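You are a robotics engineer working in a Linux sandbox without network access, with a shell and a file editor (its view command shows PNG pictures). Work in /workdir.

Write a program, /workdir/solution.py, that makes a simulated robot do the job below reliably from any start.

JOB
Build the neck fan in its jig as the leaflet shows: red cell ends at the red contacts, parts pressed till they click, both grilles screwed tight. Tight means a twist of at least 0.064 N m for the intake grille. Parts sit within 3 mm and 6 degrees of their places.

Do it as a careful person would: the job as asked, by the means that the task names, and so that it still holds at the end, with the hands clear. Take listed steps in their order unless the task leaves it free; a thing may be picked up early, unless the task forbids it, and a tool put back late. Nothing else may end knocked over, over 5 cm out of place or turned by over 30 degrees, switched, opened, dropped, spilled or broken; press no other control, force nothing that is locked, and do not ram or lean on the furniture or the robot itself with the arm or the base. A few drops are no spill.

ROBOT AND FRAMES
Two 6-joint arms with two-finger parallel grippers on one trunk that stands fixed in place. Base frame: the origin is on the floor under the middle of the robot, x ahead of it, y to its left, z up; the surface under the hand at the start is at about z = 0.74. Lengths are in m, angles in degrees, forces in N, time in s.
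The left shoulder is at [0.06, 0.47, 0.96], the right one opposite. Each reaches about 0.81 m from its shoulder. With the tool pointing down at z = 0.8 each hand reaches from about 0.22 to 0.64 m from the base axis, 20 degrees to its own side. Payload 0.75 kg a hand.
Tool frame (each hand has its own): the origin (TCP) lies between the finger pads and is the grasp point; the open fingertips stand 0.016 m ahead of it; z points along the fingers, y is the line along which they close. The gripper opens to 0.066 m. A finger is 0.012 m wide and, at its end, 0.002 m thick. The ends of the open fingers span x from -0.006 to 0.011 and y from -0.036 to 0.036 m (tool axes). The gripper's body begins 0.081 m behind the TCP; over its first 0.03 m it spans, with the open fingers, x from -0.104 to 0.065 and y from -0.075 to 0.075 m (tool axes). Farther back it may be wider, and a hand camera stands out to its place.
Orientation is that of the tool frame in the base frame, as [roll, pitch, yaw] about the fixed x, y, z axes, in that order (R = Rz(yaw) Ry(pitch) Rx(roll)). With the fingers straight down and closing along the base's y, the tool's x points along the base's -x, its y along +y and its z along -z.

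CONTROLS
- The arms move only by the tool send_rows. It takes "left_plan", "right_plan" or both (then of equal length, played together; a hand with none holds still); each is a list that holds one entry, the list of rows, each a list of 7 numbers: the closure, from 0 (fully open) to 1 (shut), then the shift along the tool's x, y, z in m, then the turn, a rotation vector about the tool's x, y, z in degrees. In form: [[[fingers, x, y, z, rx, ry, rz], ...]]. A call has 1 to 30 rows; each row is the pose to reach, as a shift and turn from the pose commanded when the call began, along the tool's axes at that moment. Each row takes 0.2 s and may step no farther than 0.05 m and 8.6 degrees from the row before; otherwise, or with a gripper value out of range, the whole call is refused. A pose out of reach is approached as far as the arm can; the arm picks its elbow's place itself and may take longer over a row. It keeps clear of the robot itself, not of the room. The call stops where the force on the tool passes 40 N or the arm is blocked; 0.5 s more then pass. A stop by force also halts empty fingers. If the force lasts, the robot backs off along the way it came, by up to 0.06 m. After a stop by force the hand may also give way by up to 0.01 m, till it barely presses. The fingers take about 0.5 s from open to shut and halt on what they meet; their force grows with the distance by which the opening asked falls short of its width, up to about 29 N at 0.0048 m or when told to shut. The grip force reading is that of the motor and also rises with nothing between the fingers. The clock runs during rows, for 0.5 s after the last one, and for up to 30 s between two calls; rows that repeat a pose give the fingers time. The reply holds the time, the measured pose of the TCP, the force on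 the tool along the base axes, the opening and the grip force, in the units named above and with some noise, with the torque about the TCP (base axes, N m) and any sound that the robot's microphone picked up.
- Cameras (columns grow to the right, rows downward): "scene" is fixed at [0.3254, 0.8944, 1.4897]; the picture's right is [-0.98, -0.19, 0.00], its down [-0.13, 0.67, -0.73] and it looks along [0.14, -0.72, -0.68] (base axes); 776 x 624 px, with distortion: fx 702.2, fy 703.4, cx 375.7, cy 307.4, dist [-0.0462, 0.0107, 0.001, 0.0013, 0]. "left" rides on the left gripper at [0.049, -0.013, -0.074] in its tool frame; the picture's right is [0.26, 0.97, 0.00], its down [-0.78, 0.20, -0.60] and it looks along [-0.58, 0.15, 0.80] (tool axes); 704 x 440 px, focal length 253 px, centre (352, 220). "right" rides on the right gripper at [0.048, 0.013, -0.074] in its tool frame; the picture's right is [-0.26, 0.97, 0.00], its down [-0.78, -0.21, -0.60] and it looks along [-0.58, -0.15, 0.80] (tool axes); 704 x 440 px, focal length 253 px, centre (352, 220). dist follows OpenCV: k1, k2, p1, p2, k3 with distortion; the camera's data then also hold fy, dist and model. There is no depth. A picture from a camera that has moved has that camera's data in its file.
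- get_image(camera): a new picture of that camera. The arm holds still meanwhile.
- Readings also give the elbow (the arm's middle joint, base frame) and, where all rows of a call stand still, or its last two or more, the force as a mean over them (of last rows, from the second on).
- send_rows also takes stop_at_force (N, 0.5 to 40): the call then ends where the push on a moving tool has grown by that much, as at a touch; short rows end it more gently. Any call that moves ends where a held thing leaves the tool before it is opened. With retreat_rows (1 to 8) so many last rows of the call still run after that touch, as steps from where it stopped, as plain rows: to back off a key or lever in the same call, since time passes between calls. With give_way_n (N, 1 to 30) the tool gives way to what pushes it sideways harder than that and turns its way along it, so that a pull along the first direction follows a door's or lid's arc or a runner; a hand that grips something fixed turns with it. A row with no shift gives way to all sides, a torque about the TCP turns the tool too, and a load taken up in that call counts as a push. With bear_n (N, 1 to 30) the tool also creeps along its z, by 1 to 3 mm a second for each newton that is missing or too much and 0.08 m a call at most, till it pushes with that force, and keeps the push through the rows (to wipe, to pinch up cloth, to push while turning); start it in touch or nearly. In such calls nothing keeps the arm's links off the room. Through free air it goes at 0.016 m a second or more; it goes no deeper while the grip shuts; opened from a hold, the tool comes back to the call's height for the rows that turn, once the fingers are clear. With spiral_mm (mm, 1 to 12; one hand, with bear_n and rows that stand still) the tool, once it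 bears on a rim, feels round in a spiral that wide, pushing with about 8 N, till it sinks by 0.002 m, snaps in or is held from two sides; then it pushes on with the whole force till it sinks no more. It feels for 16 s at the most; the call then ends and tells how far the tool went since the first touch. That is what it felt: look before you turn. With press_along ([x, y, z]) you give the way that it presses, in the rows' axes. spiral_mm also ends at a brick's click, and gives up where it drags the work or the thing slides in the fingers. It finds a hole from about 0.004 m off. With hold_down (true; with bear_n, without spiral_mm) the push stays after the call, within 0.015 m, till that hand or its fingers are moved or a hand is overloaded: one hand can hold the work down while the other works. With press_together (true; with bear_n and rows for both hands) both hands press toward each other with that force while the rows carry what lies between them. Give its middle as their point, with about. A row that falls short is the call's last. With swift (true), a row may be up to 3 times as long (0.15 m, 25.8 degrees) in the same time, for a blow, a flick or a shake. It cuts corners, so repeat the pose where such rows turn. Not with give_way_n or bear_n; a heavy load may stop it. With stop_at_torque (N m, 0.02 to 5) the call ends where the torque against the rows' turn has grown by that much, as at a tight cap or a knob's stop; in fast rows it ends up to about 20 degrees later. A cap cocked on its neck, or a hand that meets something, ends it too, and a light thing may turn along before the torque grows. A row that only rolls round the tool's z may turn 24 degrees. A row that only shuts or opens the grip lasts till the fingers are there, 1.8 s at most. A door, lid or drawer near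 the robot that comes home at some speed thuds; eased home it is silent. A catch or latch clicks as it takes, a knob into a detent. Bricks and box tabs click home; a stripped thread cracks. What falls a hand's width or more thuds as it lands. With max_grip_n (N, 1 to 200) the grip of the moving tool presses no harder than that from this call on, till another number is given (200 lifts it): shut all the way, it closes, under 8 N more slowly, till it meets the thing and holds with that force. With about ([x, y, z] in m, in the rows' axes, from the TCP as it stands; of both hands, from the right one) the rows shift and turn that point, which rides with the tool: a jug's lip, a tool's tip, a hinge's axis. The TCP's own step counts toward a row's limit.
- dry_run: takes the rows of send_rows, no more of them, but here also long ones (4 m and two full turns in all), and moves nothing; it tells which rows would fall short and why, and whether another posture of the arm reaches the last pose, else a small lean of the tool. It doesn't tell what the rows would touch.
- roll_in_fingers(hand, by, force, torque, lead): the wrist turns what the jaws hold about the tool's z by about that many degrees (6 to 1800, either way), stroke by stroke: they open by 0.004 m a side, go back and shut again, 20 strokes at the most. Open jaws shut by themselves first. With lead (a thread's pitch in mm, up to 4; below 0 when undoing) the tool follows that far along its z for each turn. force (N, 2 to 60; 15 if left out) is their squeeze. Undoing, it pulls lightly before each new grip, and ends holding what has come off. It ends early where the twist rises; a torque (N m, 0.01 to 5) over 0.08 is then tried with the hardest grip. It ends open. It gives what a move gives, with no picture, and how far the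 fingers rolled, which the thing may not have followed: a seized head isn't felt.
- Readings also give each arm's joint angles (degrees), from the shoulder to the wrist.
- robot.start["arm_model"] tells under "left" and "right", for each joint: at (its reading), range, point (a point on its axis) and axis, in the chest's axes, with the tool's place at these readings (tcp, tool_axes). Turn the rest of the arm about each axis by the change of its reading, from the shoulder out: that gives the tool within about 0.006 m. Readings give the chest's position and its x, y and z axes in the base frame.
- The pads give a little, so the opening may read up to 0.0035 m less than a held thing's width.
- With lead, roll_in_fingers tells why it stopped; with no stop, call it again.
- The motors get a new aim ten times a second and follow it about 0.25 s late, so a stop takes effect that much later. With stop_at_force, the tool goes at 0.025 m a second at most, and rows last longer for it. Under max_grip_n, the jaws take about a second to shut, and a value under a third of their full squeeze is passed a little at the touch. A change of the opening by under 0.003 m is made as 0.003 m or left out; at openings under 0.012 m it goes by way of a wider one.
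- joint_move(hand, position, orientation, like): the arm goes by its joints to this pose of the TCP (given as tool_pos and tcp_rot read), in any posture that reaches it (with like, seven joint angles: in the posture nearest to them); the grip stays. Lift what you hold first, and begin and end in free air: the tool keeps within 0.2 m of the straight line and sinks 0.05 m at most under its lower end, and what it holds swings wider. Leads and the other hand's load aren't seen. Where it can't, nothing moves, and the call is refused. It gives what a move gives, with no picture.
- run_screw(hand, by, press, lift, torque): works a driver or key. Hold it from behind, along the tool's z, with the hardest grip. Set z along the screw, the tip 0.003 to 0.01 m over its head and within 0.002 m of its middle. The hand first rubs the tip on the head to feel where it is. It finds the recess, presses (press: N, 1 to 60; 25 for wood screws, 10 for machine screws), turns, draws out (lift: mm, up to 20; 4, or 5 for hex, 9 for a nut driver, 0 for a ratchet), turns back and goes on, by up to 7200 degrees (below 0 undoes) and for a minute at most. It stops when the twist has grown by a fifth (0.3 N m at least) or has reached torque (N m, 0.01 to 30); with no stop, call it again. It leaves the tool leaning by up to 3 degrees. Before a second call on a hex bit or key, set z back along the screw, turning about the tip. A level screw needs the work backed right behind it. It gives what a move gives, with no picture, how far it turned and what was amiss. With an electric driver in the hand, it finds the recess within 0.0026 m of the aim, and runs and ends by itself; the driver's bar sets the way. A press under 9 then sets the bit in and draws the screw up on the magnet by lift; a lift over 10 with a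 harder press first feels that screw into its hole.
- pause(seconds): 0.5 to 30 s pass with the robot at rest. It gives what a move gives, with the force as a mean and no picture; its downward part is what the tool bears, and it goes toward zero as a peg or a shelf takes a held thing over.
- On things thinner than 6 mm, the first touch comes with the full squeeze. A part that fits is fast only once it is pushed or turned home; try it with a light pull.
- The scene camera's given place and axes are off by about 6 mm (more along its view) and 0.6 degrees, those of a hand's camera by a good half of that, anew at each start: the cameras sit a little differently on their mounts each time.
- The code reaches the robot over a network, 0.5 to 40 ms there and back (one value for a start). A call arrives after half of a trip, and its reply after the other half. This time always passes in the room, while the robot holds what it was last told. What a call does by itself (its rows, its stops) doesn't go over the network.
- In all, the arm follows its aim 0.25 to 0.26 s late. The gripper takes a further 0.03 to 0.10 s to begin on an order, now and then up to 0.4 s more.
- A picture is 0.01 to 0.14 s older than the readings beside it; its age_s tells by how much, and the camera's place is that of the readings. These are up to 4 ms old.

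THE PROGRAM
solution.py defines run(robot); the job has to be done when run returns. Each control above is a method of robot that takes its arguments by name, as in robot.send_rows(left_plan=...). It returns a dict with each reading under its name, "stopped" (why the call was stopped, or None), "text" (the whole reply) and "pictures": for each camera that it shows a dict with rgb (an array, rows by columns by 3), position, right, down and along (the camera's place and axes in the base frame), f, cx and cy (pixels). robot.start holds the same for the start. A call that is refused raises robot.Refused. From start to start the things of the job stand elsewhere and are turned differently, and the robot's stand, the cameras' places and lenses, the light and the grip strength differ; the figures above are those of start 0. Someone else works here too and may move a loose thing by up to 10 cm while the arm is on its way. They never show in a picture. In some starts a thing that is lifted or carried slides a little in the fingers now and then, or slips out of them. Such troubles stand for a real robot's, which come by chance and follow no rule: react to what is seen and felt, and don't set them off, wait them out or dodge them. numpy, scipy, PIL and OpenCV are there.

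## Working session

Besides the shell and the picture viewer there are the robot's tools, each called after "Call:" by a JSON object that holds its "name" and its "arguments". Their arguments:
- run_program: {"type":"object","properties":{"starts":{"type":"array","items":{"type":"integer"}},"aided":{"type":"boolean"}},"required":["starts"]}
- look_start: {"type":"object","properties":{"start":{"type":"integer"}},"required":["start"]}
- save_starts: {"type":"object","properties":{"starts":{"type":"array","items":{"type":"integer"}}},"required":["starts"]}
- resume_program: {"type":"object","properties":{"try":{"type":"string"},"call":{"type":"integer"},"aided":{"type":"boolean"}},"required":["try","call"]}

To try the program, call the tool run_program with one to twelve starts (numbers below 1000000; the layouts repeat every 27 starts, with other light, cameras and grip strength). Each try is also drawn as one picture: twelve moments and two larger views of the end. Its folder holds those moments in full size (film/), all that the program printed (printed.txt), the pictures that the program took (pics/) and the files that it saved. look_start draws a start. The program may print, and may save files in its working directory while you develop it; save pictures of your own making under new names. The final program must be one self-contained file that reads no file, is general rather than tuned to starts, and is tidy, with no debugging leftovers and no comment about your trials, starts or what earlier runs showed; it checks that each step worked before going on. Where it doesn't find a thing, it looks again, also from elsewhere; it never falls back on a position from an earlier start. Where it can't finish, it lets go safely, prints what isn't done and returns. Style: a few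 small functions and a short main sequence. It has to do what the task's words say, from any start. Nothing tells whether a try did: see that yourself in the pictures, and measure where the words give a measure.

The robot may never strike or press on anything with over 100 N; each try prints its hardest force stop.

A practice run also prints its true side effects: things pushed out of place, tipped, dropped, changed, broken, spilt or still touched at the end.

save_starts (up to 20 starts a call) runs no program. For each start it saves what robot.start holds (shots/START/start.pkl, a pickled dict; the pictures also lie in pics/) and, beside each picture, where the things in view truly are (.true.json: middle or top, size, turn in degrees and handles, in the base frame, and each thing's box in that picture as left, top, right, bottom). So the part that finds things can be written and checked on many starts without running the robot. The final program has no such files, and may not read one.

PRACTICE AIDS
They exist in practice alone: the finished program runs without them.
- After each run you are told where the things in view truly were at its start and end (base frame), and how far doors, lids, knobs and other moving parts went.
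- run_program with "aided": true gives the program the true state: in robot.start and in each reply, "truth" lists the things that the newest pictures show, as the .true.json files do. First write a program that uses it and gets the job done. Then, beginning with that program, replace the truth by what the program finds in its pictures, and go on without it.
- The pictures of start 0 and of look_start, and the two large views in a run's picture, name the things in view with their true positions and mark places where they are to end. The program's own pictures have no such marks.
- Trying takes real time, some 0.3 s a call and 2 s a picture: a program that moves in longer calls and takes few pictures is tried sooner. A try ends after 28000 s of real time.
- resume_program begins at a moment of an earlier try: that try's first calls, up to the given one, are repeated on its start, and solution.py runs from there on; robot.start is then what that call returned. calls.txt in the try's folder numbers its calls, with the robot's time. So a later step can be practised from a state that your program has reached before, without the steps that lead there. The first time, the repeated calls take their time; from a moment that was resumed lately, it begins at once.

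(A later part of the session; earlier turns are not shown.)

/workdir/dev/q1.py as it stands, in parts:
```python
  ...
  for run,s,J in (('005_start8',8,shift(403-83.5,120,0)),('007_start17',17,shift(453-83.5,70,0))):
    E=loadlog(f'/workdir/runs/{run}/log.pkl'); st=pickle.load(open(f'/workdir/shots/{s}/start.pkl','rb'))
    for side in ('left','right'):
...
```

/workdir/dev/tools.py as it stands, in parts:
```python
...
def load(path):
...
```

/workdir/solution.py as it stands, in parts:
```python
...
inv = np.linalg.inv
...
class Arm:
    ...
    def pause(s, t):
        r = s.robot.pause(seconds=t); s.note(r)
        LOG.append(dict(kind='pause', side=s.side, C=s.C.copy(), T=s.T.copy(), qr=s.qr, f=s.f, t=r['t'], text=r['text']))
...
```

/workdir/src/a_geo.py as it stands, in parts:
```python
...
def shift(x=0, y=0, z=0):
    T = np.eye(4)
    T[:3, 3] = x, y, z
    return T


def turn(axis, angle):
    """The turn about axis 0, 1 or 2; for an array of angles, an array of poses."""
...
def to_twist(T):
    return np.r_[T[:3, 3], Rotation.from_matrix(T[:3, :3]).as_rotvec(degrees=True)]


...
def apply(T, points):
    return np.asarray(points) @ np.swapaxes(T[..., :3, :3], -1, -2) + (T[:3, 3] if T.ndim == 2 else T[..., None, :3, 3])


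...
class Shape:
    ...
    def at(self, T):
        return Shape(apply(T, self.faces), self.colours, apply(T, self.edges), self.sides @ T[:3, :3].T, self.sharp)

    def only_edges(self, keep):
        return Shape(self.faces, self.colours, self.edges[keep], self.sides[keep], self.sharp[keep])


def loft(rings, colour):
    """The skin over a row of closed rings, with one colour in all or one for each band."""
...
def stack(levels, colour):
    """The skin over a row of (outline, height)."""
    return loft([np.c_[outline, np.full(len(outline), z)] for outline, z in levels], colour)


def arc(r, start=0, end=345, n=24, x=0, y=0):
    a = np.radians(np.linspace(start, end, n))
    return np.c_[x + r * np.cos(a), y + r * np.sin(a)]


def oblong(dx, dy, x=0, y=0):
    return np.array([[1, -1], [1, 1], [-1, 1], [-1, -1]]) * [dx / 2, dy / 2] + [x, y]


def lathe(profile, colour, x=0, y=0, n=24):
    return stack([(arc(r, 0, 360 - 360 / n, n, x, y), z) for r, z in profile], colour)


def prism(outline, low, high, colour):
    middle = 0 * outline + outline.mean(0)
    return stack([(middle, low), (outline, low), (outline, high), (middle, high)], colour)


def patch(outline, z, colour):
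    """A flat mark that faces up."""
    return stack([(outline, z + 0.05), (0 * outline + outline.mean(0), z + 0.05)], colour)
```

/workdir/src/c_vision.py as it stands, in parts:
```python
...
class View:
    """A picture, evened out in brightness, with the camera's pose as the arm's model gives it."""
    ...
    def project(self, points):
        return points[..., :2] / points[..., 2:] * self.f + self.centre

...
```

```bash
cd /workdir/src; cat > b_models.py <<'E'


# ---------------------------------------------------------------- the things, each in its own frame

TABLE, FOAM, PLATE, DARK = (45, 100, 82), (75, 70, 66), (205, 190, 180), (30, 32, 32)
BLUE, RED, BRASS, STEEL = (175, 200, 225), (220, 50, 45), (170, 140, 40), (150, 165, 180)
SHINE, WHITE, COPPER, GREY = (215, 210, 205), (240, 235, 228), (170, 70, 25), (150, 148, 150)
ORANGE, PURPLE, NAVY, GREEN = (250, 160, 60), (150, 90, 200), (45, 80, 165), (15, 80, 25)


def pod(inset):
    return np.r_[arc(31 - inset, 85.2, 274.8, 19), arc(21 - inset, -85.2, 85.2, 13, x=120)]


def curved_bar(outer, inner, end, low, high, colour, x):
    """A bar of radius 54 to 78; the three angles are where its edges and its middle line end."""
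    outline = np.r_[arc(78.3, -outer, outer, 17, x), arc(66, end, end, 1, x),
                    arc(54.1, inner, -inner, 17, x), arc(66, -end, -end, 1, x)]
    half = arc(66, 3 - end, end - 3, 17, x)
    spine = np.r_[half, half[-1:], half[::-1], half[:1]]
    return stack([(spine, low), (outline, low), (outline, high), (spine, high)], colour)


def jig_shape():
    """The shell in its jig; the origin is on the table, midway between the two shafts."""
    one = stack([(pod(0), 15.6), (pod(0), 16.9), (pod(2.4), 16.9), (pod(1.2), 19.9), (pod(4.2), 19.9),
                 (pod(4.2), 11.3), (0 * pod(0) + [50, 0], 11.3)], BLUE)
    one += prism(oblong(2.2, 12, 102), 11.3, 24, RED) + prism(oblong(2.2, 12, 33.75), 11.3, 24, STEEL)
    one += lathe([(3.45, 11.3), (3.45, 21), (1.9, 21), (1.9, 36), (1.25, 41.4), (0, 41.4)],
                 [BRASS, BRASS, STEEL, SHINE, SHINE], n=12)
    for side in (1, -1):
        one += sum(prism(oblong(4, 2.6, x, side * 10.9), 11.3, 20.3, BLUE) for x in (43.9, 91.9))
        one += lathe([(3, 11.3), (3, 16.1), (1.3, 16.1), (1.3, 20.5), (0, 20.5)], BLUE, 118.8, side * 8.8, 12)
    band = curved_bar(68.6, 65.3, 65, 15.6, 22.5, BLUE, 119.6)
    band += sum(lathe([(3, 22.5), (3, 28), (0, 28)], BLUE, 170.2, y, 12) for y in (42.5, -42.5))
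    plate, foam = oblong(263.8, 249.1, 83), oblong(245.8, 211.4, 83)
    base = stack([(plate, 0), (plate, 8), (foam, 8), (foam, 16), (oblong(223, 189, 83), 11), (oblong(0, 0, 83), 11)],
                 [PLATE, PLATE, FOAM, FOAM, FOAM])
    return one.at(shift(y=66)) + one.at(shift(y=-66)) + band + base


def board_shape(colour):
    holes = sum(patch(arc(1.8, 0, 330, 12, y=y), 0, DARK) for y in (8.85, -8.85))
    return prism(oblong(19.1, 23), 0, 1.5, colour) + holes.at(shift(z=1.5)) + holes.at(turn(1, 180))


def cover_shape(opening):
    middle = 0 * pod(0) + [50, 0]
    body = stack([(middle, 0), (pod(0), 0), (pod(0), 15.5), (pod(0.65), 18.3), (middle, 18.3)], BLUE)
    return body + patch(arc(18.4, 0, 348.75, 32), 18.3, (50, 75, 75)) + patch(opening, 18.3, DARK)


def finger_shape(opening):
    """Both fingers in the tool's frame; only the edges near their tips are exact."""
    tip = [(8.45, 0, 16.4), (8.45, 0.6, 16.4), (-2, 0.6, 16.4), (-2, 0, 16.4)]
    rings = np.array([[(36, 7, -62), (38, 42, -62), (-15, 42, -62), (-29, 7, -62)],
                      [(23, 4.9, -36), (18.5, 24.7, -36), (-12, 24.7, -36), (-20.2, 4.9, -36)],
                      tip, [np.mean(tip, 0)] * 4]) + [0, opening / 2 + 0.15, 0]
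    pair = loft(rings, DARK) + loft(rings[:, ::-1] * [1, -1, 1], DARK)
    return pair.only_edges(pair.edges[:, :, 2].max(1) > 0)


JIG = jig_shape()
SHAPES = {
    'motor': lathe([(0, 0), (11.15, 0), (11.15, 9.5), (9.7, 9.5), (9.7, 9), (5.5, 9), (5.5, 9.5), (4, 9.5), (4, 0.1), (0, 0.1)],
                   [DARK, (60, 70, 65), SHINE, COPPER, COPPER, COPPER, SHINE, DARK, DARK]),
    'impeller': lathe([(0, 0), (22, 0), (22.1, 18.6), (19.6, 18.6), (19.6, 13), (2, 13), (0, 13)], [WHITE] * 5 + [DARK], n=32),
    'cell': lathe([(0, -32.3), (9.1, -32.3), (9.1, 21.5), (9.1, 32.3), (4, 32.3), (0, 32.3)],
                  [STEEL, PURPLE, RED, RED, STEEL]).at(shift(z=9.1) @ turn(1, 90)),
    'switch board': board_shape(GREEN) + prism(oblong(12, 12), 1.5, 11.5, (45, 42, 42))
    + lathe([(2.05, 11.5), (2.05, 25.6), (0, 25.6)], WHITE, n=12),
    'charge board': board_shape(NAVY) + prism(oblong(9.2, 11.3), 1.5, 15.9, [SHINE, (60, 80, 115), SHINE])
    + patch(oblong(2.6, 8), 15.9, (80, 80, 80)),
    'socket cover': cover_shape(oblong(5, 10.6, 119.4)),
    'button cover': cover_shape(arc(3.9, x=119.4)),
    'grille': lathe([(0, 0), (23.6, 0), (23.6, 9.6), (19.1, 9.6), (5.5, 9.6), (0, 9.6)], [GREY] * 3 + [(70, 75, 75), GREY], n=32),
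    'pad': curved_bar(68.6, 65.3, 65, 0, 13.8, GREY, -66),
    'button': lathe([(0, 0), (7.1, 0), (7.1, 8.8), (6.3, 9.6), (0, 9.6)], ORANGE),
}
E
cat > d_arm.py <<'E'


# ---------------------------------------------------------------- the arms

SIGN = {'left': -1, 'right': 1}
MOUNT = {'left': shift(48.5, -13, -74) @ turn(2, 75.17) @ turn(0, -36.63),
         'right': shift(48.5, 13, -74) @ turn(2, 104.83) @ turn(0, -36.63)}
DOWN = turn(1, 180)
TABLE_Z = 740
LOWEST, HIGHEST = np.array([-170, -100, 20, -170, 12, -168]), np.array([170, 66, 170, 170, 122, 168])


def forward(side, q):
    """The tool's pose for six joint angles."""
    s = SIGN[side]
    arm = shift(60, -470 * s, 220) @ turn(2, s * q[0]) @ turn(1, q[1]) @ shift(60, 0, 300) @ turn(1, q[2] - 90)
    return arm @ shift(300) @ turn(0, s * q[3]) @ turn(1, q[4]) @ turn(0, s * q[5]) @ shift(199.7) @ turn(1, 90)


def inverse(side, T):
    """The joint angles for a pose or an array of poses; beyond its reach the elbow's angle is 11."""
    s, upper = SIGN[side], np.hypot(60, 300)
    x, y, z = np.moveaxis(T[..., :3, 3] - 199.7 * T[..., :3, 2] - [60, -470 * s, 220], -1, 0)
    bend = np.arccos(np.clip((x * x + y * y + z * z - upper ** 2 - 300 ** 2) / (600 * upper), -1, 1))
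    swing, crank = np.degrees(np.arctan2(y, x)), np.degrees(np.arctan(0.2))
    lift = np.degrees(np.arctan2(np.hypot(x, y), z) - np.arctan2(300 * np.sin(bend), upper + 300 * np.cos(bend))) - crank
    elbow = np.degrees(bend) + crank
    W = turn(1, 90 - lift - elbow) @ turn(2, -swing) @ T @ turn(1, -90)
    wrist = np.degrees([s * np.arctan2(W[..., 1, 0], -W[..., 2, 0]), np.arccos(np.clip(W[..., 0, 0], -1, 1)),
                        s * np.arctan2(W[..., 0, 1], W[..., 0, 2])])
    return np.stack([s * swing, lift, elbow, *wrist], -1)
E
cat > ../dev/exp_servo.py <<'E'
import pickle
np.set_printoptions(precision=2, suppress=True, linewidth=170)
LOG=[]
class A:
    def __init__(s,robot,side):
        s.robot,s.side=robot,side; s.note(robot.start); s.C=s.T.copy(); s.g=0
    def note(s,r,tag=''):
        s.r=r; s.T=shift(*(np.array(r[s.side+'_tool_pos'])*1000-[0,0,740])); s.T[:3,:3]=Rotation.from_euler('xyz',r[s.side+'_tcp_rot'],degrees=True).as_matrix(); s.q=inverse(s.side,s.T)
        if tag:
            LOG.append(dict(tag=tag,T=s.T,C=s.C,r={k:v for k,v in r.items() if k not in('pictures','truth')}))
            print(tag,'t',r['t'],'q-c',s.q-inverse(s.side,s.C),'p',s.T[:3,3],'f',r.get(s.side+'_mean force',r[s.side+'_force']),r['stopped'] or '')
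    def rows(s,Ts,tag,**kw):
        rows=[[float(s.g),*map(float,to_twist(inv(s.C)@T)*[.001,.001,.001,1,1,1])] for T in Ts]
        r=s.robot.send_rows(**{s.side+'_plan':[rows]},**kw); s.C=Ts[-1]; s.note(r,tag)
    def jm(s,T,tag):
        r=s.robot.joint_move(hand=s.side,position=list(map(float,(T[:3,3]+[0,0,740])/1000)),orientation=list(map(float,Rotation.from_matrix(T[:3,:3]).as_euler('xyz',degrees=True)))); s.C=T; s.note(r,tag)
    def dither(s,T,amp,tag,n=8,rep=1):
        c=inverse(s.side,T)
        s.rows([forward(s.side,c+amp*(-1)**k*(1-k/n)) for k in range(n+1) for _ in range(rep)],tag)
def run(robot):
    L=A(robot,'left')
    W=np.array([.5,1.1,.7,.5,.45,.8])
    for p,yaw in (((330,260,120),0),((480,180,120),50)):
        T=shift(*p)@turn(2,yaw)@DOWN
        L.jm(T,'jm'); print(L.r['text'][-400:] if yaw==0 else ''); L.rows([T]*2,'still')
        c=inverse('left',T)
        for s in (1,-1,1,-1):
            L.rows([forward('left',c+s*1.5*W)]*2+[forward('left',c+s*0.7*W),T,T],'from%d'%s)
        for k,rep in ((1,1),(-1,1),(1,2),(-1,2),(1.5,1),(-1.5,1)): L.dither(T,W*k,'dither%.1f,%d'%(k,rep),rep=rep)
        for k in range(8): L.rows([forward('left',c+W*0.3*(k+1))]*2,'step%d'%k)
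        L.note(robot.pause(seconds=5),'pause')
    L.g=1
    T=shift(270,440,60)@DOWN
    L.jm(shift(270,440,150)@DOWN,'jm'); L.rows([shift(z=45)@T,T,T,T],'down')
    for z in range(40,-2,-3):
        L.rows([shift(270,440,z)@DOWN]*2,'z%d'%z)
        if L.r['stopped'] or L.T[2,3]-z>9: break
    for z in range(z+3,40,3): L.rows([shift(270,440,z)@DOWN]*2,'z%d'%z)
    for b in (5,15,25):
        L.rows([L.C]*10,'bear%d'%b,bear_n=b); print(L.r['text'][-300:])
        L.rows([L.C]*2,'still')
    L.jm(shift(270,440,100)@DOWN,'jm')
    pickle.dump(LOG,open('log.pkl','wb'))
E
cat a_geo.py b_models.py c_vision.py d_arm.py ../dev/exp_servo.py > ../solution.py; cd ..; python -c "
exec(open('solution.py').read())
for s in SIGN:
  q=np.array([20,10,80,15,70,-40.]);print(inverse(s,forward(s,q)))"
```

```text
[ 20.  10.  80.  15.  70. -40.]
[ 20.  10.  80.  15.  70. -40.]
```

Call:
{"name": "run_program", "arguments": {"starts": [1], "aided": true}}

```text
start 1: the program ran to its end; ended at 114 s after 71 calls; force stops 1, the hardest at 46 N; side effects: none; picture: runs/008_start1/film.png
truly, at the start (base frame, m): blower motor middle [0.322, 0.085, 0.745], turned 175.0 degrees; white impeller middle [0.417, -0.359, 0.749], turned -112.0 degrees; purple cell middle [0.329, 0.203, 0.754], turned -108.0 degrees; charge board middle [0.329, -0.01, 0.748], turned 19.0 degrees; socket cover middle [0.585, 0.24, 0.749], turned -87.0 degrees; intake grille middle [0.476, -0.173, 0.745], turned 127.0 degrees; blower motor middle [0.365, -0.134, 0.745], turned 153.0 degrees; white impeller middle [0.343, -0.323, 0.749], turned 1.0 degrees; purple cell middle [0.315, 0.161, 0.754], turned -108.0 degrees; switch board middle [0.434, 0.158, 0.746], turned 83.0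 degrees; button cover middle [0.476, 0.399, 0.749], turned -33.0 degrees; intake grille middle [0.458, -0.28, 0.745], turned -88.0 degrees; orange button middle [0.267, -0.139, 0.745], turned 65.0 degrees; neck pad middle [0.582, -0.286, 0.747], turned -81.0 degrees; cell cradle middle [0.322, 0.183, 0.744], turned -108.0 degrees; neck fan shell middle [0.503, 0.02, 0.765], turned -90.0 degrees
truly, at the end (base frame, m): blower motor middle [0.322, 0.085, 0.745], turned 175.0 degrees; white impeller middle [0.417, -0.359, 0.749], turned -112.0 degrees; purple cell middle [0.329, 0.203, 0.754], turned -108.0 degrees; charge board middle [0.329, -0.01, 0.748], turned 19.0 degrees; socket cover middle [0.585, 0.24, 0.749], turned -87.0 degrees; intake grille middle [0.476, -0.173, 0.745], turned 127.0 degrees; blower motor middle [0.365, -0.134, 0.745], turned 153.0 degrees; white impeller middle [0.343, -0.323, 0.749], turned 1.0 degrees; purple cell middle [0.315, 0.161, 0.754], turned -108.0 degrees; switch board middle [0.434, 0.158, 0.746], turned 83.0 degrees; button cover middle [0.476, 0.399, 0.749], turned -33.0 degrees; intake grille middle [0.458, -0.28, 0.745], turned -88.0 degrees; orange button middle [0.267, -0.139, 0.745], turned 65.0 degrees; neck pad middle [0.582, -0.286, 0.747], turned -81.0 degrees; cell cradle middle [0.322, 0.183, 0.744], turned -108.0 degrees; neck fan shell middle [0.503, 0.02, 0.765], turned -90.0 degrees
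 pose is now the measured one
z13 t 94.3 q-c [-0.29 -1.11  0.   -0.09  1.61 -0.1 ] p [268.5 441.4  17.1] f [0.7, -0.3, -3.6] 
z16 t 95.3 q-c [-0.29 -1.18 -0.01 -0.09  1.7  -0.11] p [268.5 441.4  20.4] f [2.7, 0.4, -2.9] 
z19 t 96.2 q-c [-0.28 -1.12  0.03 -0.05  1.7  -0.24] p [267.9 441.4  23.1] f [1.3, 0.5, -3.6] 
z22 t 97.2 q-c [-0.22 -1.21 -0.   -0.28  1.93  0.04] p [267.6 441.5  26.5] f [0.7, 0.5, -4.1] 
z25 t 98.1 q-c [-0.36 -1.14  0.01 -0.05  1.73 -0.32] p [267.9 441.7  29.2] f [1.3, -0.6, -3.6] 
z28 t 99.1 q-c [-0.3  -1.04  0.04 -0.04  1.61 -0.26] p [267.7 441.5  31.8] f [0.7, -0.9, -2.6] 
z31 t 100.0 q-c [-0.29 -1.17  0.06 -0.04  1.71 -0.25] p [267.5 441.5  35.2] f [1.9, 0.5, -3.7] 
z34 t 101.0 q-c [-0.25 -1.15  0.08 -0.25  1.79 -0.02] p [267.  441.7  38.1] f [0.6, 0.0, -4.1] 
z37 t 101.9 q-c [-0.36 -1.32  0.14 -0.04  1.79 -0.32] p [267.  441.8  41.6] f [0.2, -0.3, -3.3] 
bear5 t 104.5 q-c [-0.2   0.84  0.09 -0.26 -0.92  0.04] p [269.9 441.1  33.7] f [-0.47, 0.18, 0.89] 
0
right_joint angles: [50.0, 6.4, 0.0, 83.3, 0.1, 91.3, 49.7]
right_elbow: [0.1198, -0.399, 1.251]
left joints allow a turn about the tool's z of: [160.0, -160.0]
chest position: [0.0001, -0.0, 0.96]
chest axes: [[1.0, 0.0, 0.0], [0.0, 1.0, 0.0], [0.0, 0.0, 1.0]]
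stops so far: 1, the hardest at 46 N
still t 105.4 q-c [-0.2   0.87  0.09 -0.26 -0.94  0.04] p [269.9 441.1  33.6] f [-0.59, 0.05, 2.36] 
bear15 t 108.0 q-c [-0.37  5.43  0.16 -0.09 -5.79 -0.29] p [270.7 441.4  16.6] f [-2.09, 0.8, 12.05] 
es: [50.0, 6.4, 0.0, 83.3, 0.1, 91.3, 49.7]
right_elbow: [0.1198, -0.399, 1.251]
left joints allow a turn about the tool's z of: [150.0, -140.0]
chest position: [-0.0001, -0.0003, 0.96]
chest axes: [[1.0, 0.0, 0.0003], [0.0, 1.0, 0.0003], [-0.0003, -0.0003, 1.0]]
stops so far: 1, the hardest at 46 N
still t 108.9 q-c [-0.37  5.43  0.16 -0.09 -5.79 -0.29] p [270.7 441.4  16.6] f [-3.42, 0.46, 20.94] 
bear25 t 111.5 q-c [-0.36  5.4   0.23 -0.13 -5.93 -0.23] p [270.7 441.4  16.6] f [-4.11, 1.7, 26.35] 
es: [50.0, 6.4, 0.0, 83.3, 0.1, 91.3, 49.7]
right_elbow: [0.1198, -0.399, 1.251]
left joints allow a turn about the tool's z of: [150.0, -140.0]
chest position: [-0.0002, -0.0003, 0.96]
chest axes: [[1.0, 0.0, 0.0003], [0.0, 1.0, 0.0004], [-0.0003, -0.0004, 1.0]]
stops so far: 1, the hardest at 46 N
still t 112.4 q-c [-0.36  5.4   0.23 -0.13 -5.93 -0.23] p [270.7 441.4  16.6] f [-4.25, 0.87, 25.64] 
jm t 113.6 q-c [-0.25  0.7   0.94 -0.03 -0.32 -0.23] p [262.8 442.   94.3] f [0.2, 0.8, -3.6]
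```

```bash
cd /workdir; head -75 runs/008_start1/printed.txt | cut -c1-250
```

```text
jm t 1.7 q-c [ 0.32  1.36 -0.14 -0.06  0.34  0.25] p [326.8 260.3 112.5] f [3.5, -3.2, -2.4] 
1]
right_tool_pos: [0.3092, -0.1715, 1.0527]
right_tcp_rot: [-179.3, -0.7, -179.8]
right_force: [-0.8, -1.1, -1.3]
right_moment: [0.05, -0.1, -0.03]
right_gripper_width: 0.0661
right_finger_force: 0.2
right_joint angles: [50.1, 6.3, 0.0, 83.5, 0.1, 91.2, 49.8]
right_elbow: [0.1189, -0.3991, 1.2522]
chest position: [0.0001, -0.0, 0.96]
chest axes: [[1.0, 0.0, 0.0], [0.0, 1.0, 0.0], [0.0, 0.0, 1.0]]
still t 2.6 q-c [ 0.27  1.32 -0.05  0.04  0.24  0.14] p [326.7 260.4 112.4] f [3.31, -3.63, -1.53] 
from1 t 4.2 q-c [ 0.4   1.57  0.76 -0.03  0.24  0.29] p [321.6 263.7 107.8] f [-0.7, -0.9, -3.3] 
from-1 t 5.7 q-c [-0.48  0.2  -0.    0.13  0.1  -0.46] p [331.  262.4 118.8] f [0.2, 1.0, 1.3] 
from1 t 7.3 q-c [ 0.37  1.47  0.75 -0.19  0.19  0.27] p [322.3 263.9 108.4] f [0.0, 0.2, -2.6] 
from-1 t 8.8 q-c [-0.2   0.16  0.05 -0.46 -0.19 -0.01] p [331.5 261.9 118.8] f [0.7, 0.1, 1.8] 
dither1.0,1 t 11.2 q-c [-0.06  0.77  0.46 -0.1  -0.02  0.1 ] p [326.9 263.2 113.6] f [1.4, 0.2, -1.1] 
dither-1.0,1 t 13.5 q-c [-0.09  0.63  0.44  0.05 -0.2  -0.02] p [327.6 262.4 114.5] f [1.6, -2.2, -0.6] 
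dither1.0,2 t 17.7 q-c [-0.02  0.58  0.54 -0.    0.02 -0.02] p [326.3 263.  114.4] f [-0.9, 0.1, 0.2] 
dither-1.0,2 t 21.8 q-c [ 0.08  0.78  0.52  0.03  0.2  -0.14] p [325.2 263.  113.3] f [-0.7, -0.6, 0.4] 
dither1.5,1 t 24.4 q-c [ 0.11  0.74  0.57  0.09 -0.09  0.25] p [325.6 262.3 113.3] f [0.4, 0.0, -1.6] 
dither-1.5,1 t 26.7 q-c [ 0.01  0.58  0.4  -0.23 -0.08  0.35] p [327.6 262.6 114.9] f [-0.1, -0.4, 1.4] 
step0 t 27.7 q-c [-0.18  0.3   0.15 -0.12 -0.13  0.01] p [327.2 262.3 114.8] f [1.0, -0.4, 1.7] 
step1 t 28.6 q-c [-0.37  0.16  0.06  0.21 -0.1  -0.28] p [325.2 262.5 113.2] f [0.2, -0.2, 1.9] 
step2 t 29.6 q-c [-0.24  0.18  0.07 -0.11 -0.19 -0.04] p [322.6 263.  110.3] f [-0.2, -0.5, 1.6] 
step3 t 30.5 q-c [-0.34  0.32  0.06 -0.13  0.09 -0.24] p [319.3 264.8 106.9] f [-0.3, 0.0, 0.8] 
step4 t 31.5 q-c [-0.35  0.2   0.17 -0.22 -0.21 -0.39] p [317.1 265.3 104.5] f [0.4, -1.1, 2.0] 
step5 t 32.4 q-c [-0.44  0.25  0.24  0.1  -0.27 -0.6 ] p [313.7 265.9 101.3] f [0.4, 1.0, 1.4] 
step6 t 33.4 q-c [-0.22  0.19  0.16 -0.16 -0.33 -0.41] p [311.2 265.6  99.3] f [-0.3, 0.0, 2.2] 
step7 t 34.3 q-c [-0.39  0.4   0.12 -0.04  0.12 -0.31] p [307.4 267.8  95.9] f [-0.5, 1.3, 0.9] 
pause t 39.9 q-c [-0.35  0.39  0.24  0.07 -0.05 -0.33] p [306.9 267.5  95.5] f [0.45, 0.35, 1.25] 
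jm t 41.5 q-c [ 0.3   0.46  1.08 -0.04 -0.13 -0.18] p [473.5 181.4 110.7] f [-6.8, 3.5, 0.2] 

still t 42.5 q-c [ 0.28  0.51  0.99 -0.04 -0.09 -0.2 ] p [473.8 181.4 110.7] f [-5.94, 4.19, 0.31] 
from1 t 44.0 q-c [ 0.34  1.88  1.17  0.17 -0.22  0.37] p [470.4 182.3  97.8] f [-0.6, -0.9, -2.9] 
from-1 t 45.6 q-c [-0.34  0.4   0.18 -0.16 -0.1  -0.19] p [480.9 183.7 115.5] f [0.2, 0.1, 1.4] 
from1 t 47.1 q-c [0.25 2.22 0.53 0.23 0.38 0.15] p [471.3 182.4  97.9] f [-0.7, -0.4, -3.4] 
from-1 t 48.7 q-c [-0.33  0.53 -0.07 -0.18  0.22 -0.37] p [480.9 183.7 115.6] f [1.8, 0.7, 2.1] 
dither1.0,1 t 51.0 q-c [-0.13  1.17  0.48  0.07 -0.24 -0.16] p [477.3 183.  107.3] f [4.3, -2.3, -0.6] 
dither-1.0,1 t 53.4 q-c [-0.13  1.13  0.56 -0.05 -0.08 -0.01] p [476.8 183.8 107.3] f [0.3, -0.1, 0.0] 
dither1.0,2 t 57.5 q-c [-0.03  1.15  0.58  0.15 -0.01 -0.09] p [475.6 182.8 107. ] f [1.3, -1.3, -1.2] 
dither-1.0,2 t 61.7 q-c [ 0.06  1.14  0.73 -0.09  0.13  0.09] p [474.5 183.5 106.4] f [-2.6, 2.0, -1.2] 
dither1.5,1 t 64.0 q-c [ 0.06  1.36  0.75  0.1   0.11 -0.08] p [473.8 183.3 104.4] f [-1.3, 0.6, -1.6] 
dither-1.5,1 t 66.4 q-c [-0.09  1.05  0.56 -0.19  0.28  0.08] p [475.9 184.5 108. ] f [-1.8, 1.5, 0.0] 
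step0 t 67.3 q-c [-0.23  0.71  0.38 -0.33  0.02 -0.16] p [476.1 184.3 107.9] f [-0.2, 1.3, 0.8] 
step1 t 68.3 q-c [-0.31  0.65  0.11 -0.09  0.12 -0.38] p [474.2 183.3 105.9] f [-1.3, 1.5, 1.1] 
step2 t 69.2 q-c [-0.44  0.3   0.56 -0.04 -0.44 -0.57] p [472.  183.8 102.9] f [1.6, 0.0, 2.0] 
step3 t 70.2 q-c [-0.26  0.43  0.38 -0.02 -0.16 -0.15] p [467.9 182.4  98.8] f [-1.4, 1.8, 1.7] 
step4 t 71.1 q-c [-0.31  0.44  0.31 -0.   -0.06 -0.27] p [465.2 182.6  95.3] f [-0.9, 1.1, 1.3] 
step5 t 72.1 q-c [-0.26  0.39  0.16 -0.17 -0.14 -0.31] p [463.3 181.9  92.6] f [0.4, -0.4, 2.0] 
step6 t 73.0 q-c [-0.16  0.41  0.33 -0.24 -0.2  -0.34] p [459.3 181.8  87.9] f [-0.1, 0.3, 1.3] 
step7 t 74.0 q-c [-0.21  0.41  0.3  -0.25 -0.35  0.05] p [457.1 181.7  84.3] f [0.8, 0.2, 0.9] 
pause t 79.5 q-c [-0.19  0.54  0.39 -0.04 -0.26  0.07] p [455.7 181.7  82.8] f [-0.71, 0.8, 1.3] 
jm t 81.6 q-c [ 0.38  0.81  0.03  0.02 -0.03  0.37] p [268.7 438.7 146.9] f [3.1, -1.0, -0.2] 
down t 82.9 q-c [-0.07  0.09 -0.01 -0.17  0.03 -0.12] p [269.8 440.6  59.7] f [1.0, 0.03, 1.03] 
z40 t 83.9 q-c [ 0.01 -0.02  0.08 -0.48 -0.03  0.25] p [269.6 440.7  39.9] f [1.4, -0.4, 2.0] 
z37 t 84.8 q-c [ 0.    0.1   0.02 -0.46  0.01  0.42] p [269.6 440.7  36.6] f [-0.4, -0.5, 1.1] 
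z34 t 85.8 q-c [-0.07 -0.1   0.09 -0.44  0.24  0.34] p [268.9 441.   34.2] f [0.7, 0.2, 2.8] 
z31 t 86.7 q-c [-0.08  0.24  0.01 -0.42  0.08  0.3 ] p [269.  441.   30.1] f [0.1, 0.8, 2.5] 
z28 t 87.7 q-c [-0.07  0.17 -0.07 -0.39  0.32  0.29] p [269.  440.9  27.5] f [0.2, 0.6, 0.8] 
z25 t 88.6 q-c [-0.01  0.07 -0.03 -0.44  0.29  0.41] p [269.1 440.7  24.8] f [-0.4, -0.7, 2.4] 
z22 t 89.6 q-c [-0.03  0.18  0.01 -0.46  0.13  0.41] p [268.9 440.8  21.3] f [-0.9, 0.9, 2.6] 
z19 t 90.5 q-c [-0.05  0.1   0.02 -0.48  0.21  0.4 ] p [268.9 440.9  18.6] f [-0.1, -0.3, 2.3] 
z16 t 91.5 q-c [-0.08 -0.13  0.   -0.5   0.46  0.29] p [269.  441.   16.5] f [-1.2, 0.7, 11.5] 
z13 t 92.4 q-c [-0.1  -0.95  0.07 -0.55  1.1   0.32] p [269.1 441.1  16.4] f [-4.6, 2.4, 30.5] 
z10 t 93.4 q-c [-0.31 -1.81  0.06 -0.23  1.96  0.01] p [269.4 441.5  16.6] f [-0.2, 0.5, 2.0] stopped in row 2 (left hand): the force on the tool passed its limit at 46 N (the readings are from after the stop); the commanded pose is now the measured 
z13 t 94.3 q-c [-0.29 -1.11  0.   -0.09  1.61 -0.1 ] p [268.5 441.4  17.1] f [0.7, -0.3, -3.6] 
z16 t 95.3 q-c [-0.29 -1.18 -0.01 -0.09  1.7  -0.11] p [268.5 441.4  20.4] f [2.7, 0.4, -2.9] 
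z19 t 96.2 q-c [-0.28 -1.12  0.03 -0.05  1.7  -0.24] p [267.9 441.4  23.1] f [1.3, 0.5, -3.6] 
z22 t 97.2 q-c [-0.22 -1.21 -0.   -0.28  1.93  0.04] p [267.6 441.5  26.5] f [0.7, 0.5, -4.1] 
z25 t 98.1 q-c [-0.36 -1.14  0.01 -0.05  1.73 -0.32] p [267.9 441.7  29.2] f [1.3, -0.6, -3.6] 
z28 t 99.1 q-c [-0.3  -1.04  0.04 -0.04  1.61 -0.26] p [267.7 441.5  31.8] f [0.7, -0.9, -2.6] 
z31 t 100.0 q-c [-0.29 -1.17  0.06 -0.04  1.71 -0.25] p [267.5 441.5  35.2] f [1.9, 0.5, -3.7] 
z34 t 101.0 q-c [-0.25 -1.15  0.08 -0.25  1.79 -0.02] p [267.  441.7  38.1] f [0.6, 0.0, -4.1] 
```

```bash
cd /workdir/dev; cat > lib.py <<'E'
import sys,pickle,json,glob,time
for _f in sorted(glob.glob('/workdir/src/[a-y]_*.py')): exec(compile(open(_f).read(),_f,'exec'))
np.set_printoptions(precision=2, suppress=True, linewidth=170)
def sheet(ims,cols,path='/workdir/v/a.png'):
    h=max(i.shape[0] for i in ims); w=max(i.shape[1] for i in ims)
    M=np.zeros((h*-(-len(ims)//cols),w*cols,3),np.uint8)
    for k,i in enumerate(ims): M[(k//cols)*h:(k//cols)*h+i.shape[0],(k%cols)*w:(k%cols)*w+i.shape[1]]=i
    cv2.imwrite(path,M[:,:,::-1])
def truth(s):
    things={}
    for f in glob.glob(f'/workdir/shots/{s%27}/pics/*.true.json'):
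        for t in json.load(open(f))['things']: things[t['name'],tuple(t['centre'])]=t
    return list(things.values())
def campose(p):
    T=shift(*(np.array(p['position'])*1000-[0,0,740])); T[:3,:3]=Rotation.from_matrix(np.c_[p['right'],p['down'],p['along']]).as_matrix(); return T
E
cat > l1.py <<'E'
from lib import *
ims=[]
for s in range(27):
    st=pickle.load(open(f'/workdir/shots/{s}/start.pkl','rb')); p=st['pictures']['scene']; v=View(p,campose(p),None)
    c=[np.array(t['centre'])*1000 for t in truth(s) if 'shell' in t['name']][0]
    X,Y=np.meshgrid(np.arange(1000,100,-5),np.arange(800,-700,-5),indexing='ij')
    P=apply(inv(v.pose),np.stack([X,Y,0*X],-1).reshape(-1,3)); uv=v.project(P).reshape(*X.shape,2)
    im=cv2.remap(p['rgb'],uv.astype(np.float32),None,cv2.INTER_LINEAR)
    f=lambda x,y:(int((800-y)/5),int((1000-x)/5))
    cv2.line(im,f(c[0]+215,c[1]-210),f(c[0]+215,c[1]+210),(255,0,0),1)
    cv2.putText(im,str(s),(3,14),0,.5,(255,255,0)); ims.append(im)
sheet(ims,5)
E
python l1.py
```

```text
(no output)
```

View /workdir/v/a.png

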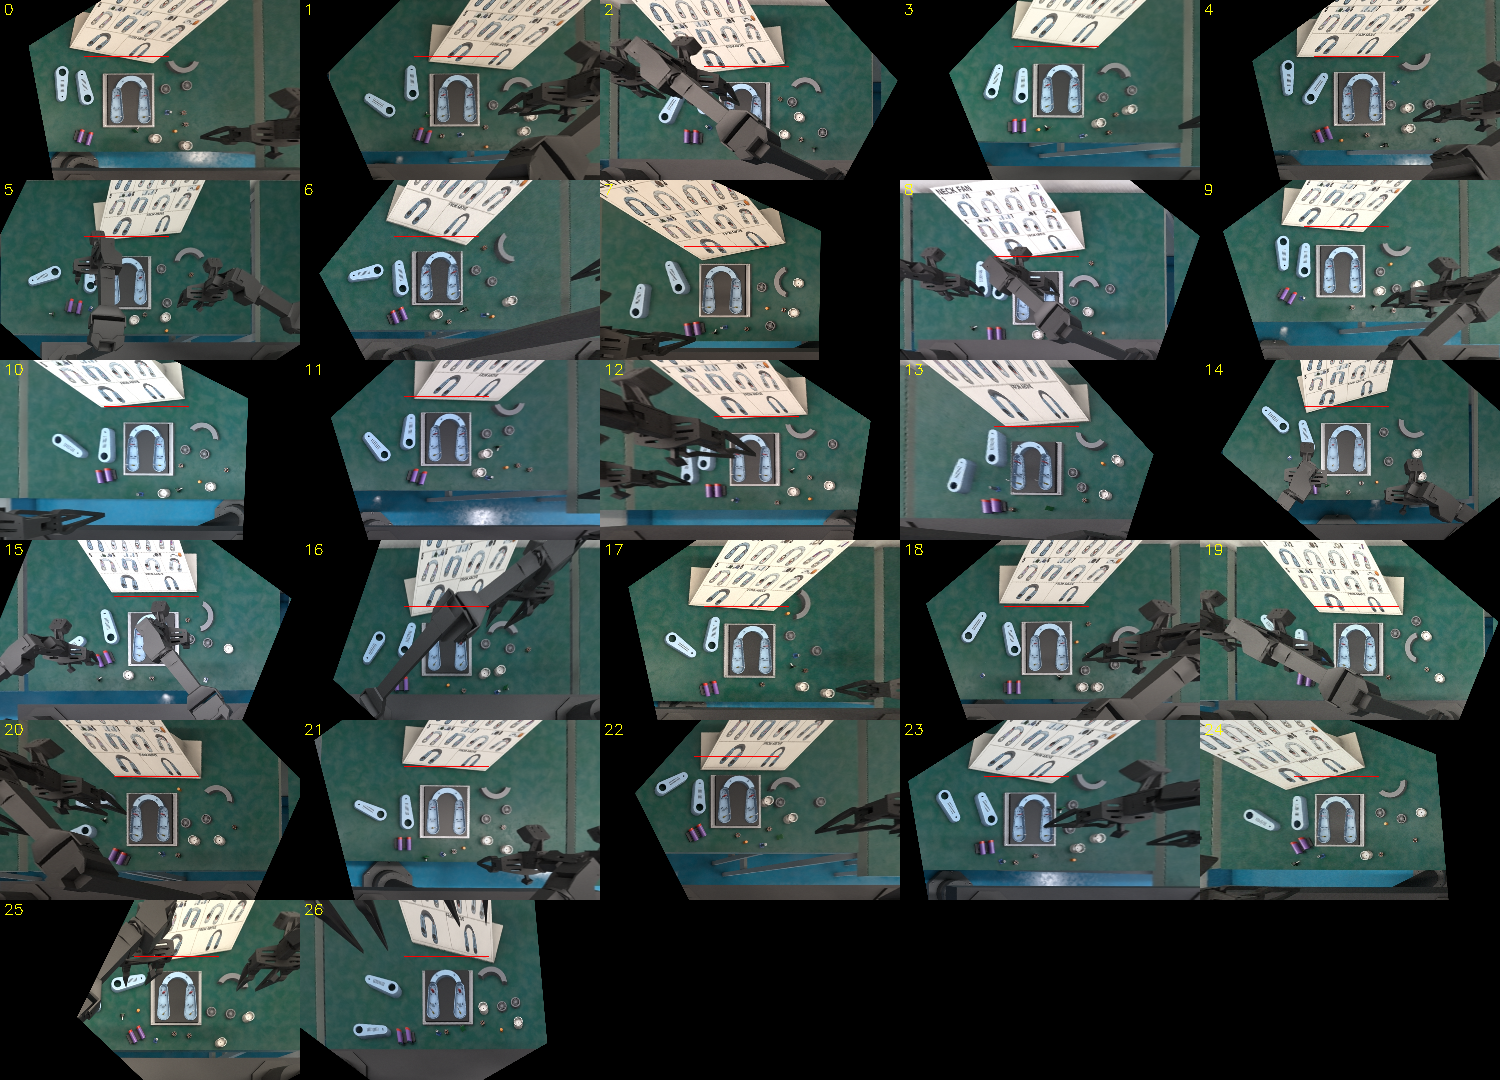

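```bash
cd /workdir/dev; cat > l2.py <<'E'
from lib import *
cams=pickle.load(open('cams.pkl','rb'))
E=[e for e in pickle.load(open('/workdir/runs/005_start8/log.pkl','rb')) if e['kind']=='pic']
ims=[]
for i in (26,28,33,32):
    v=View(E[i]['pic'],cams[8][i][0],None); im=(255*(E[i]['pic']['rgb']/255)**0.6).astype(np.uint8).copy()
    for x,z,c in ((150,0,(255,0,0)),(150,50,(255,255,0)),(150,90,(0,255,255)),(175,50,(255,0,255)),(175,0,(0,255,0))):
        P=apply(inv(v.pose),[(x,y,z) for y in range(-600,600,10)]); P=P[P[:,2]>10]
        for u in v.project(P): cv2.circle(im,tuple(np.clip(u,-9999,9999).astype(int)),1,c,-1)
    ims.append(im)
F=[e for e in pickle.load(open('/workdir/runs/007_start17/log.pkl','rb')) if e['kind']=='pic']
ims+=[(255*(F[i]['pic']['rgb']/255)**0.6).astype(np.uint8) for i in (39,41)]
sheet(ims,2)
E
python l2.py
```

```text
(no output)
```

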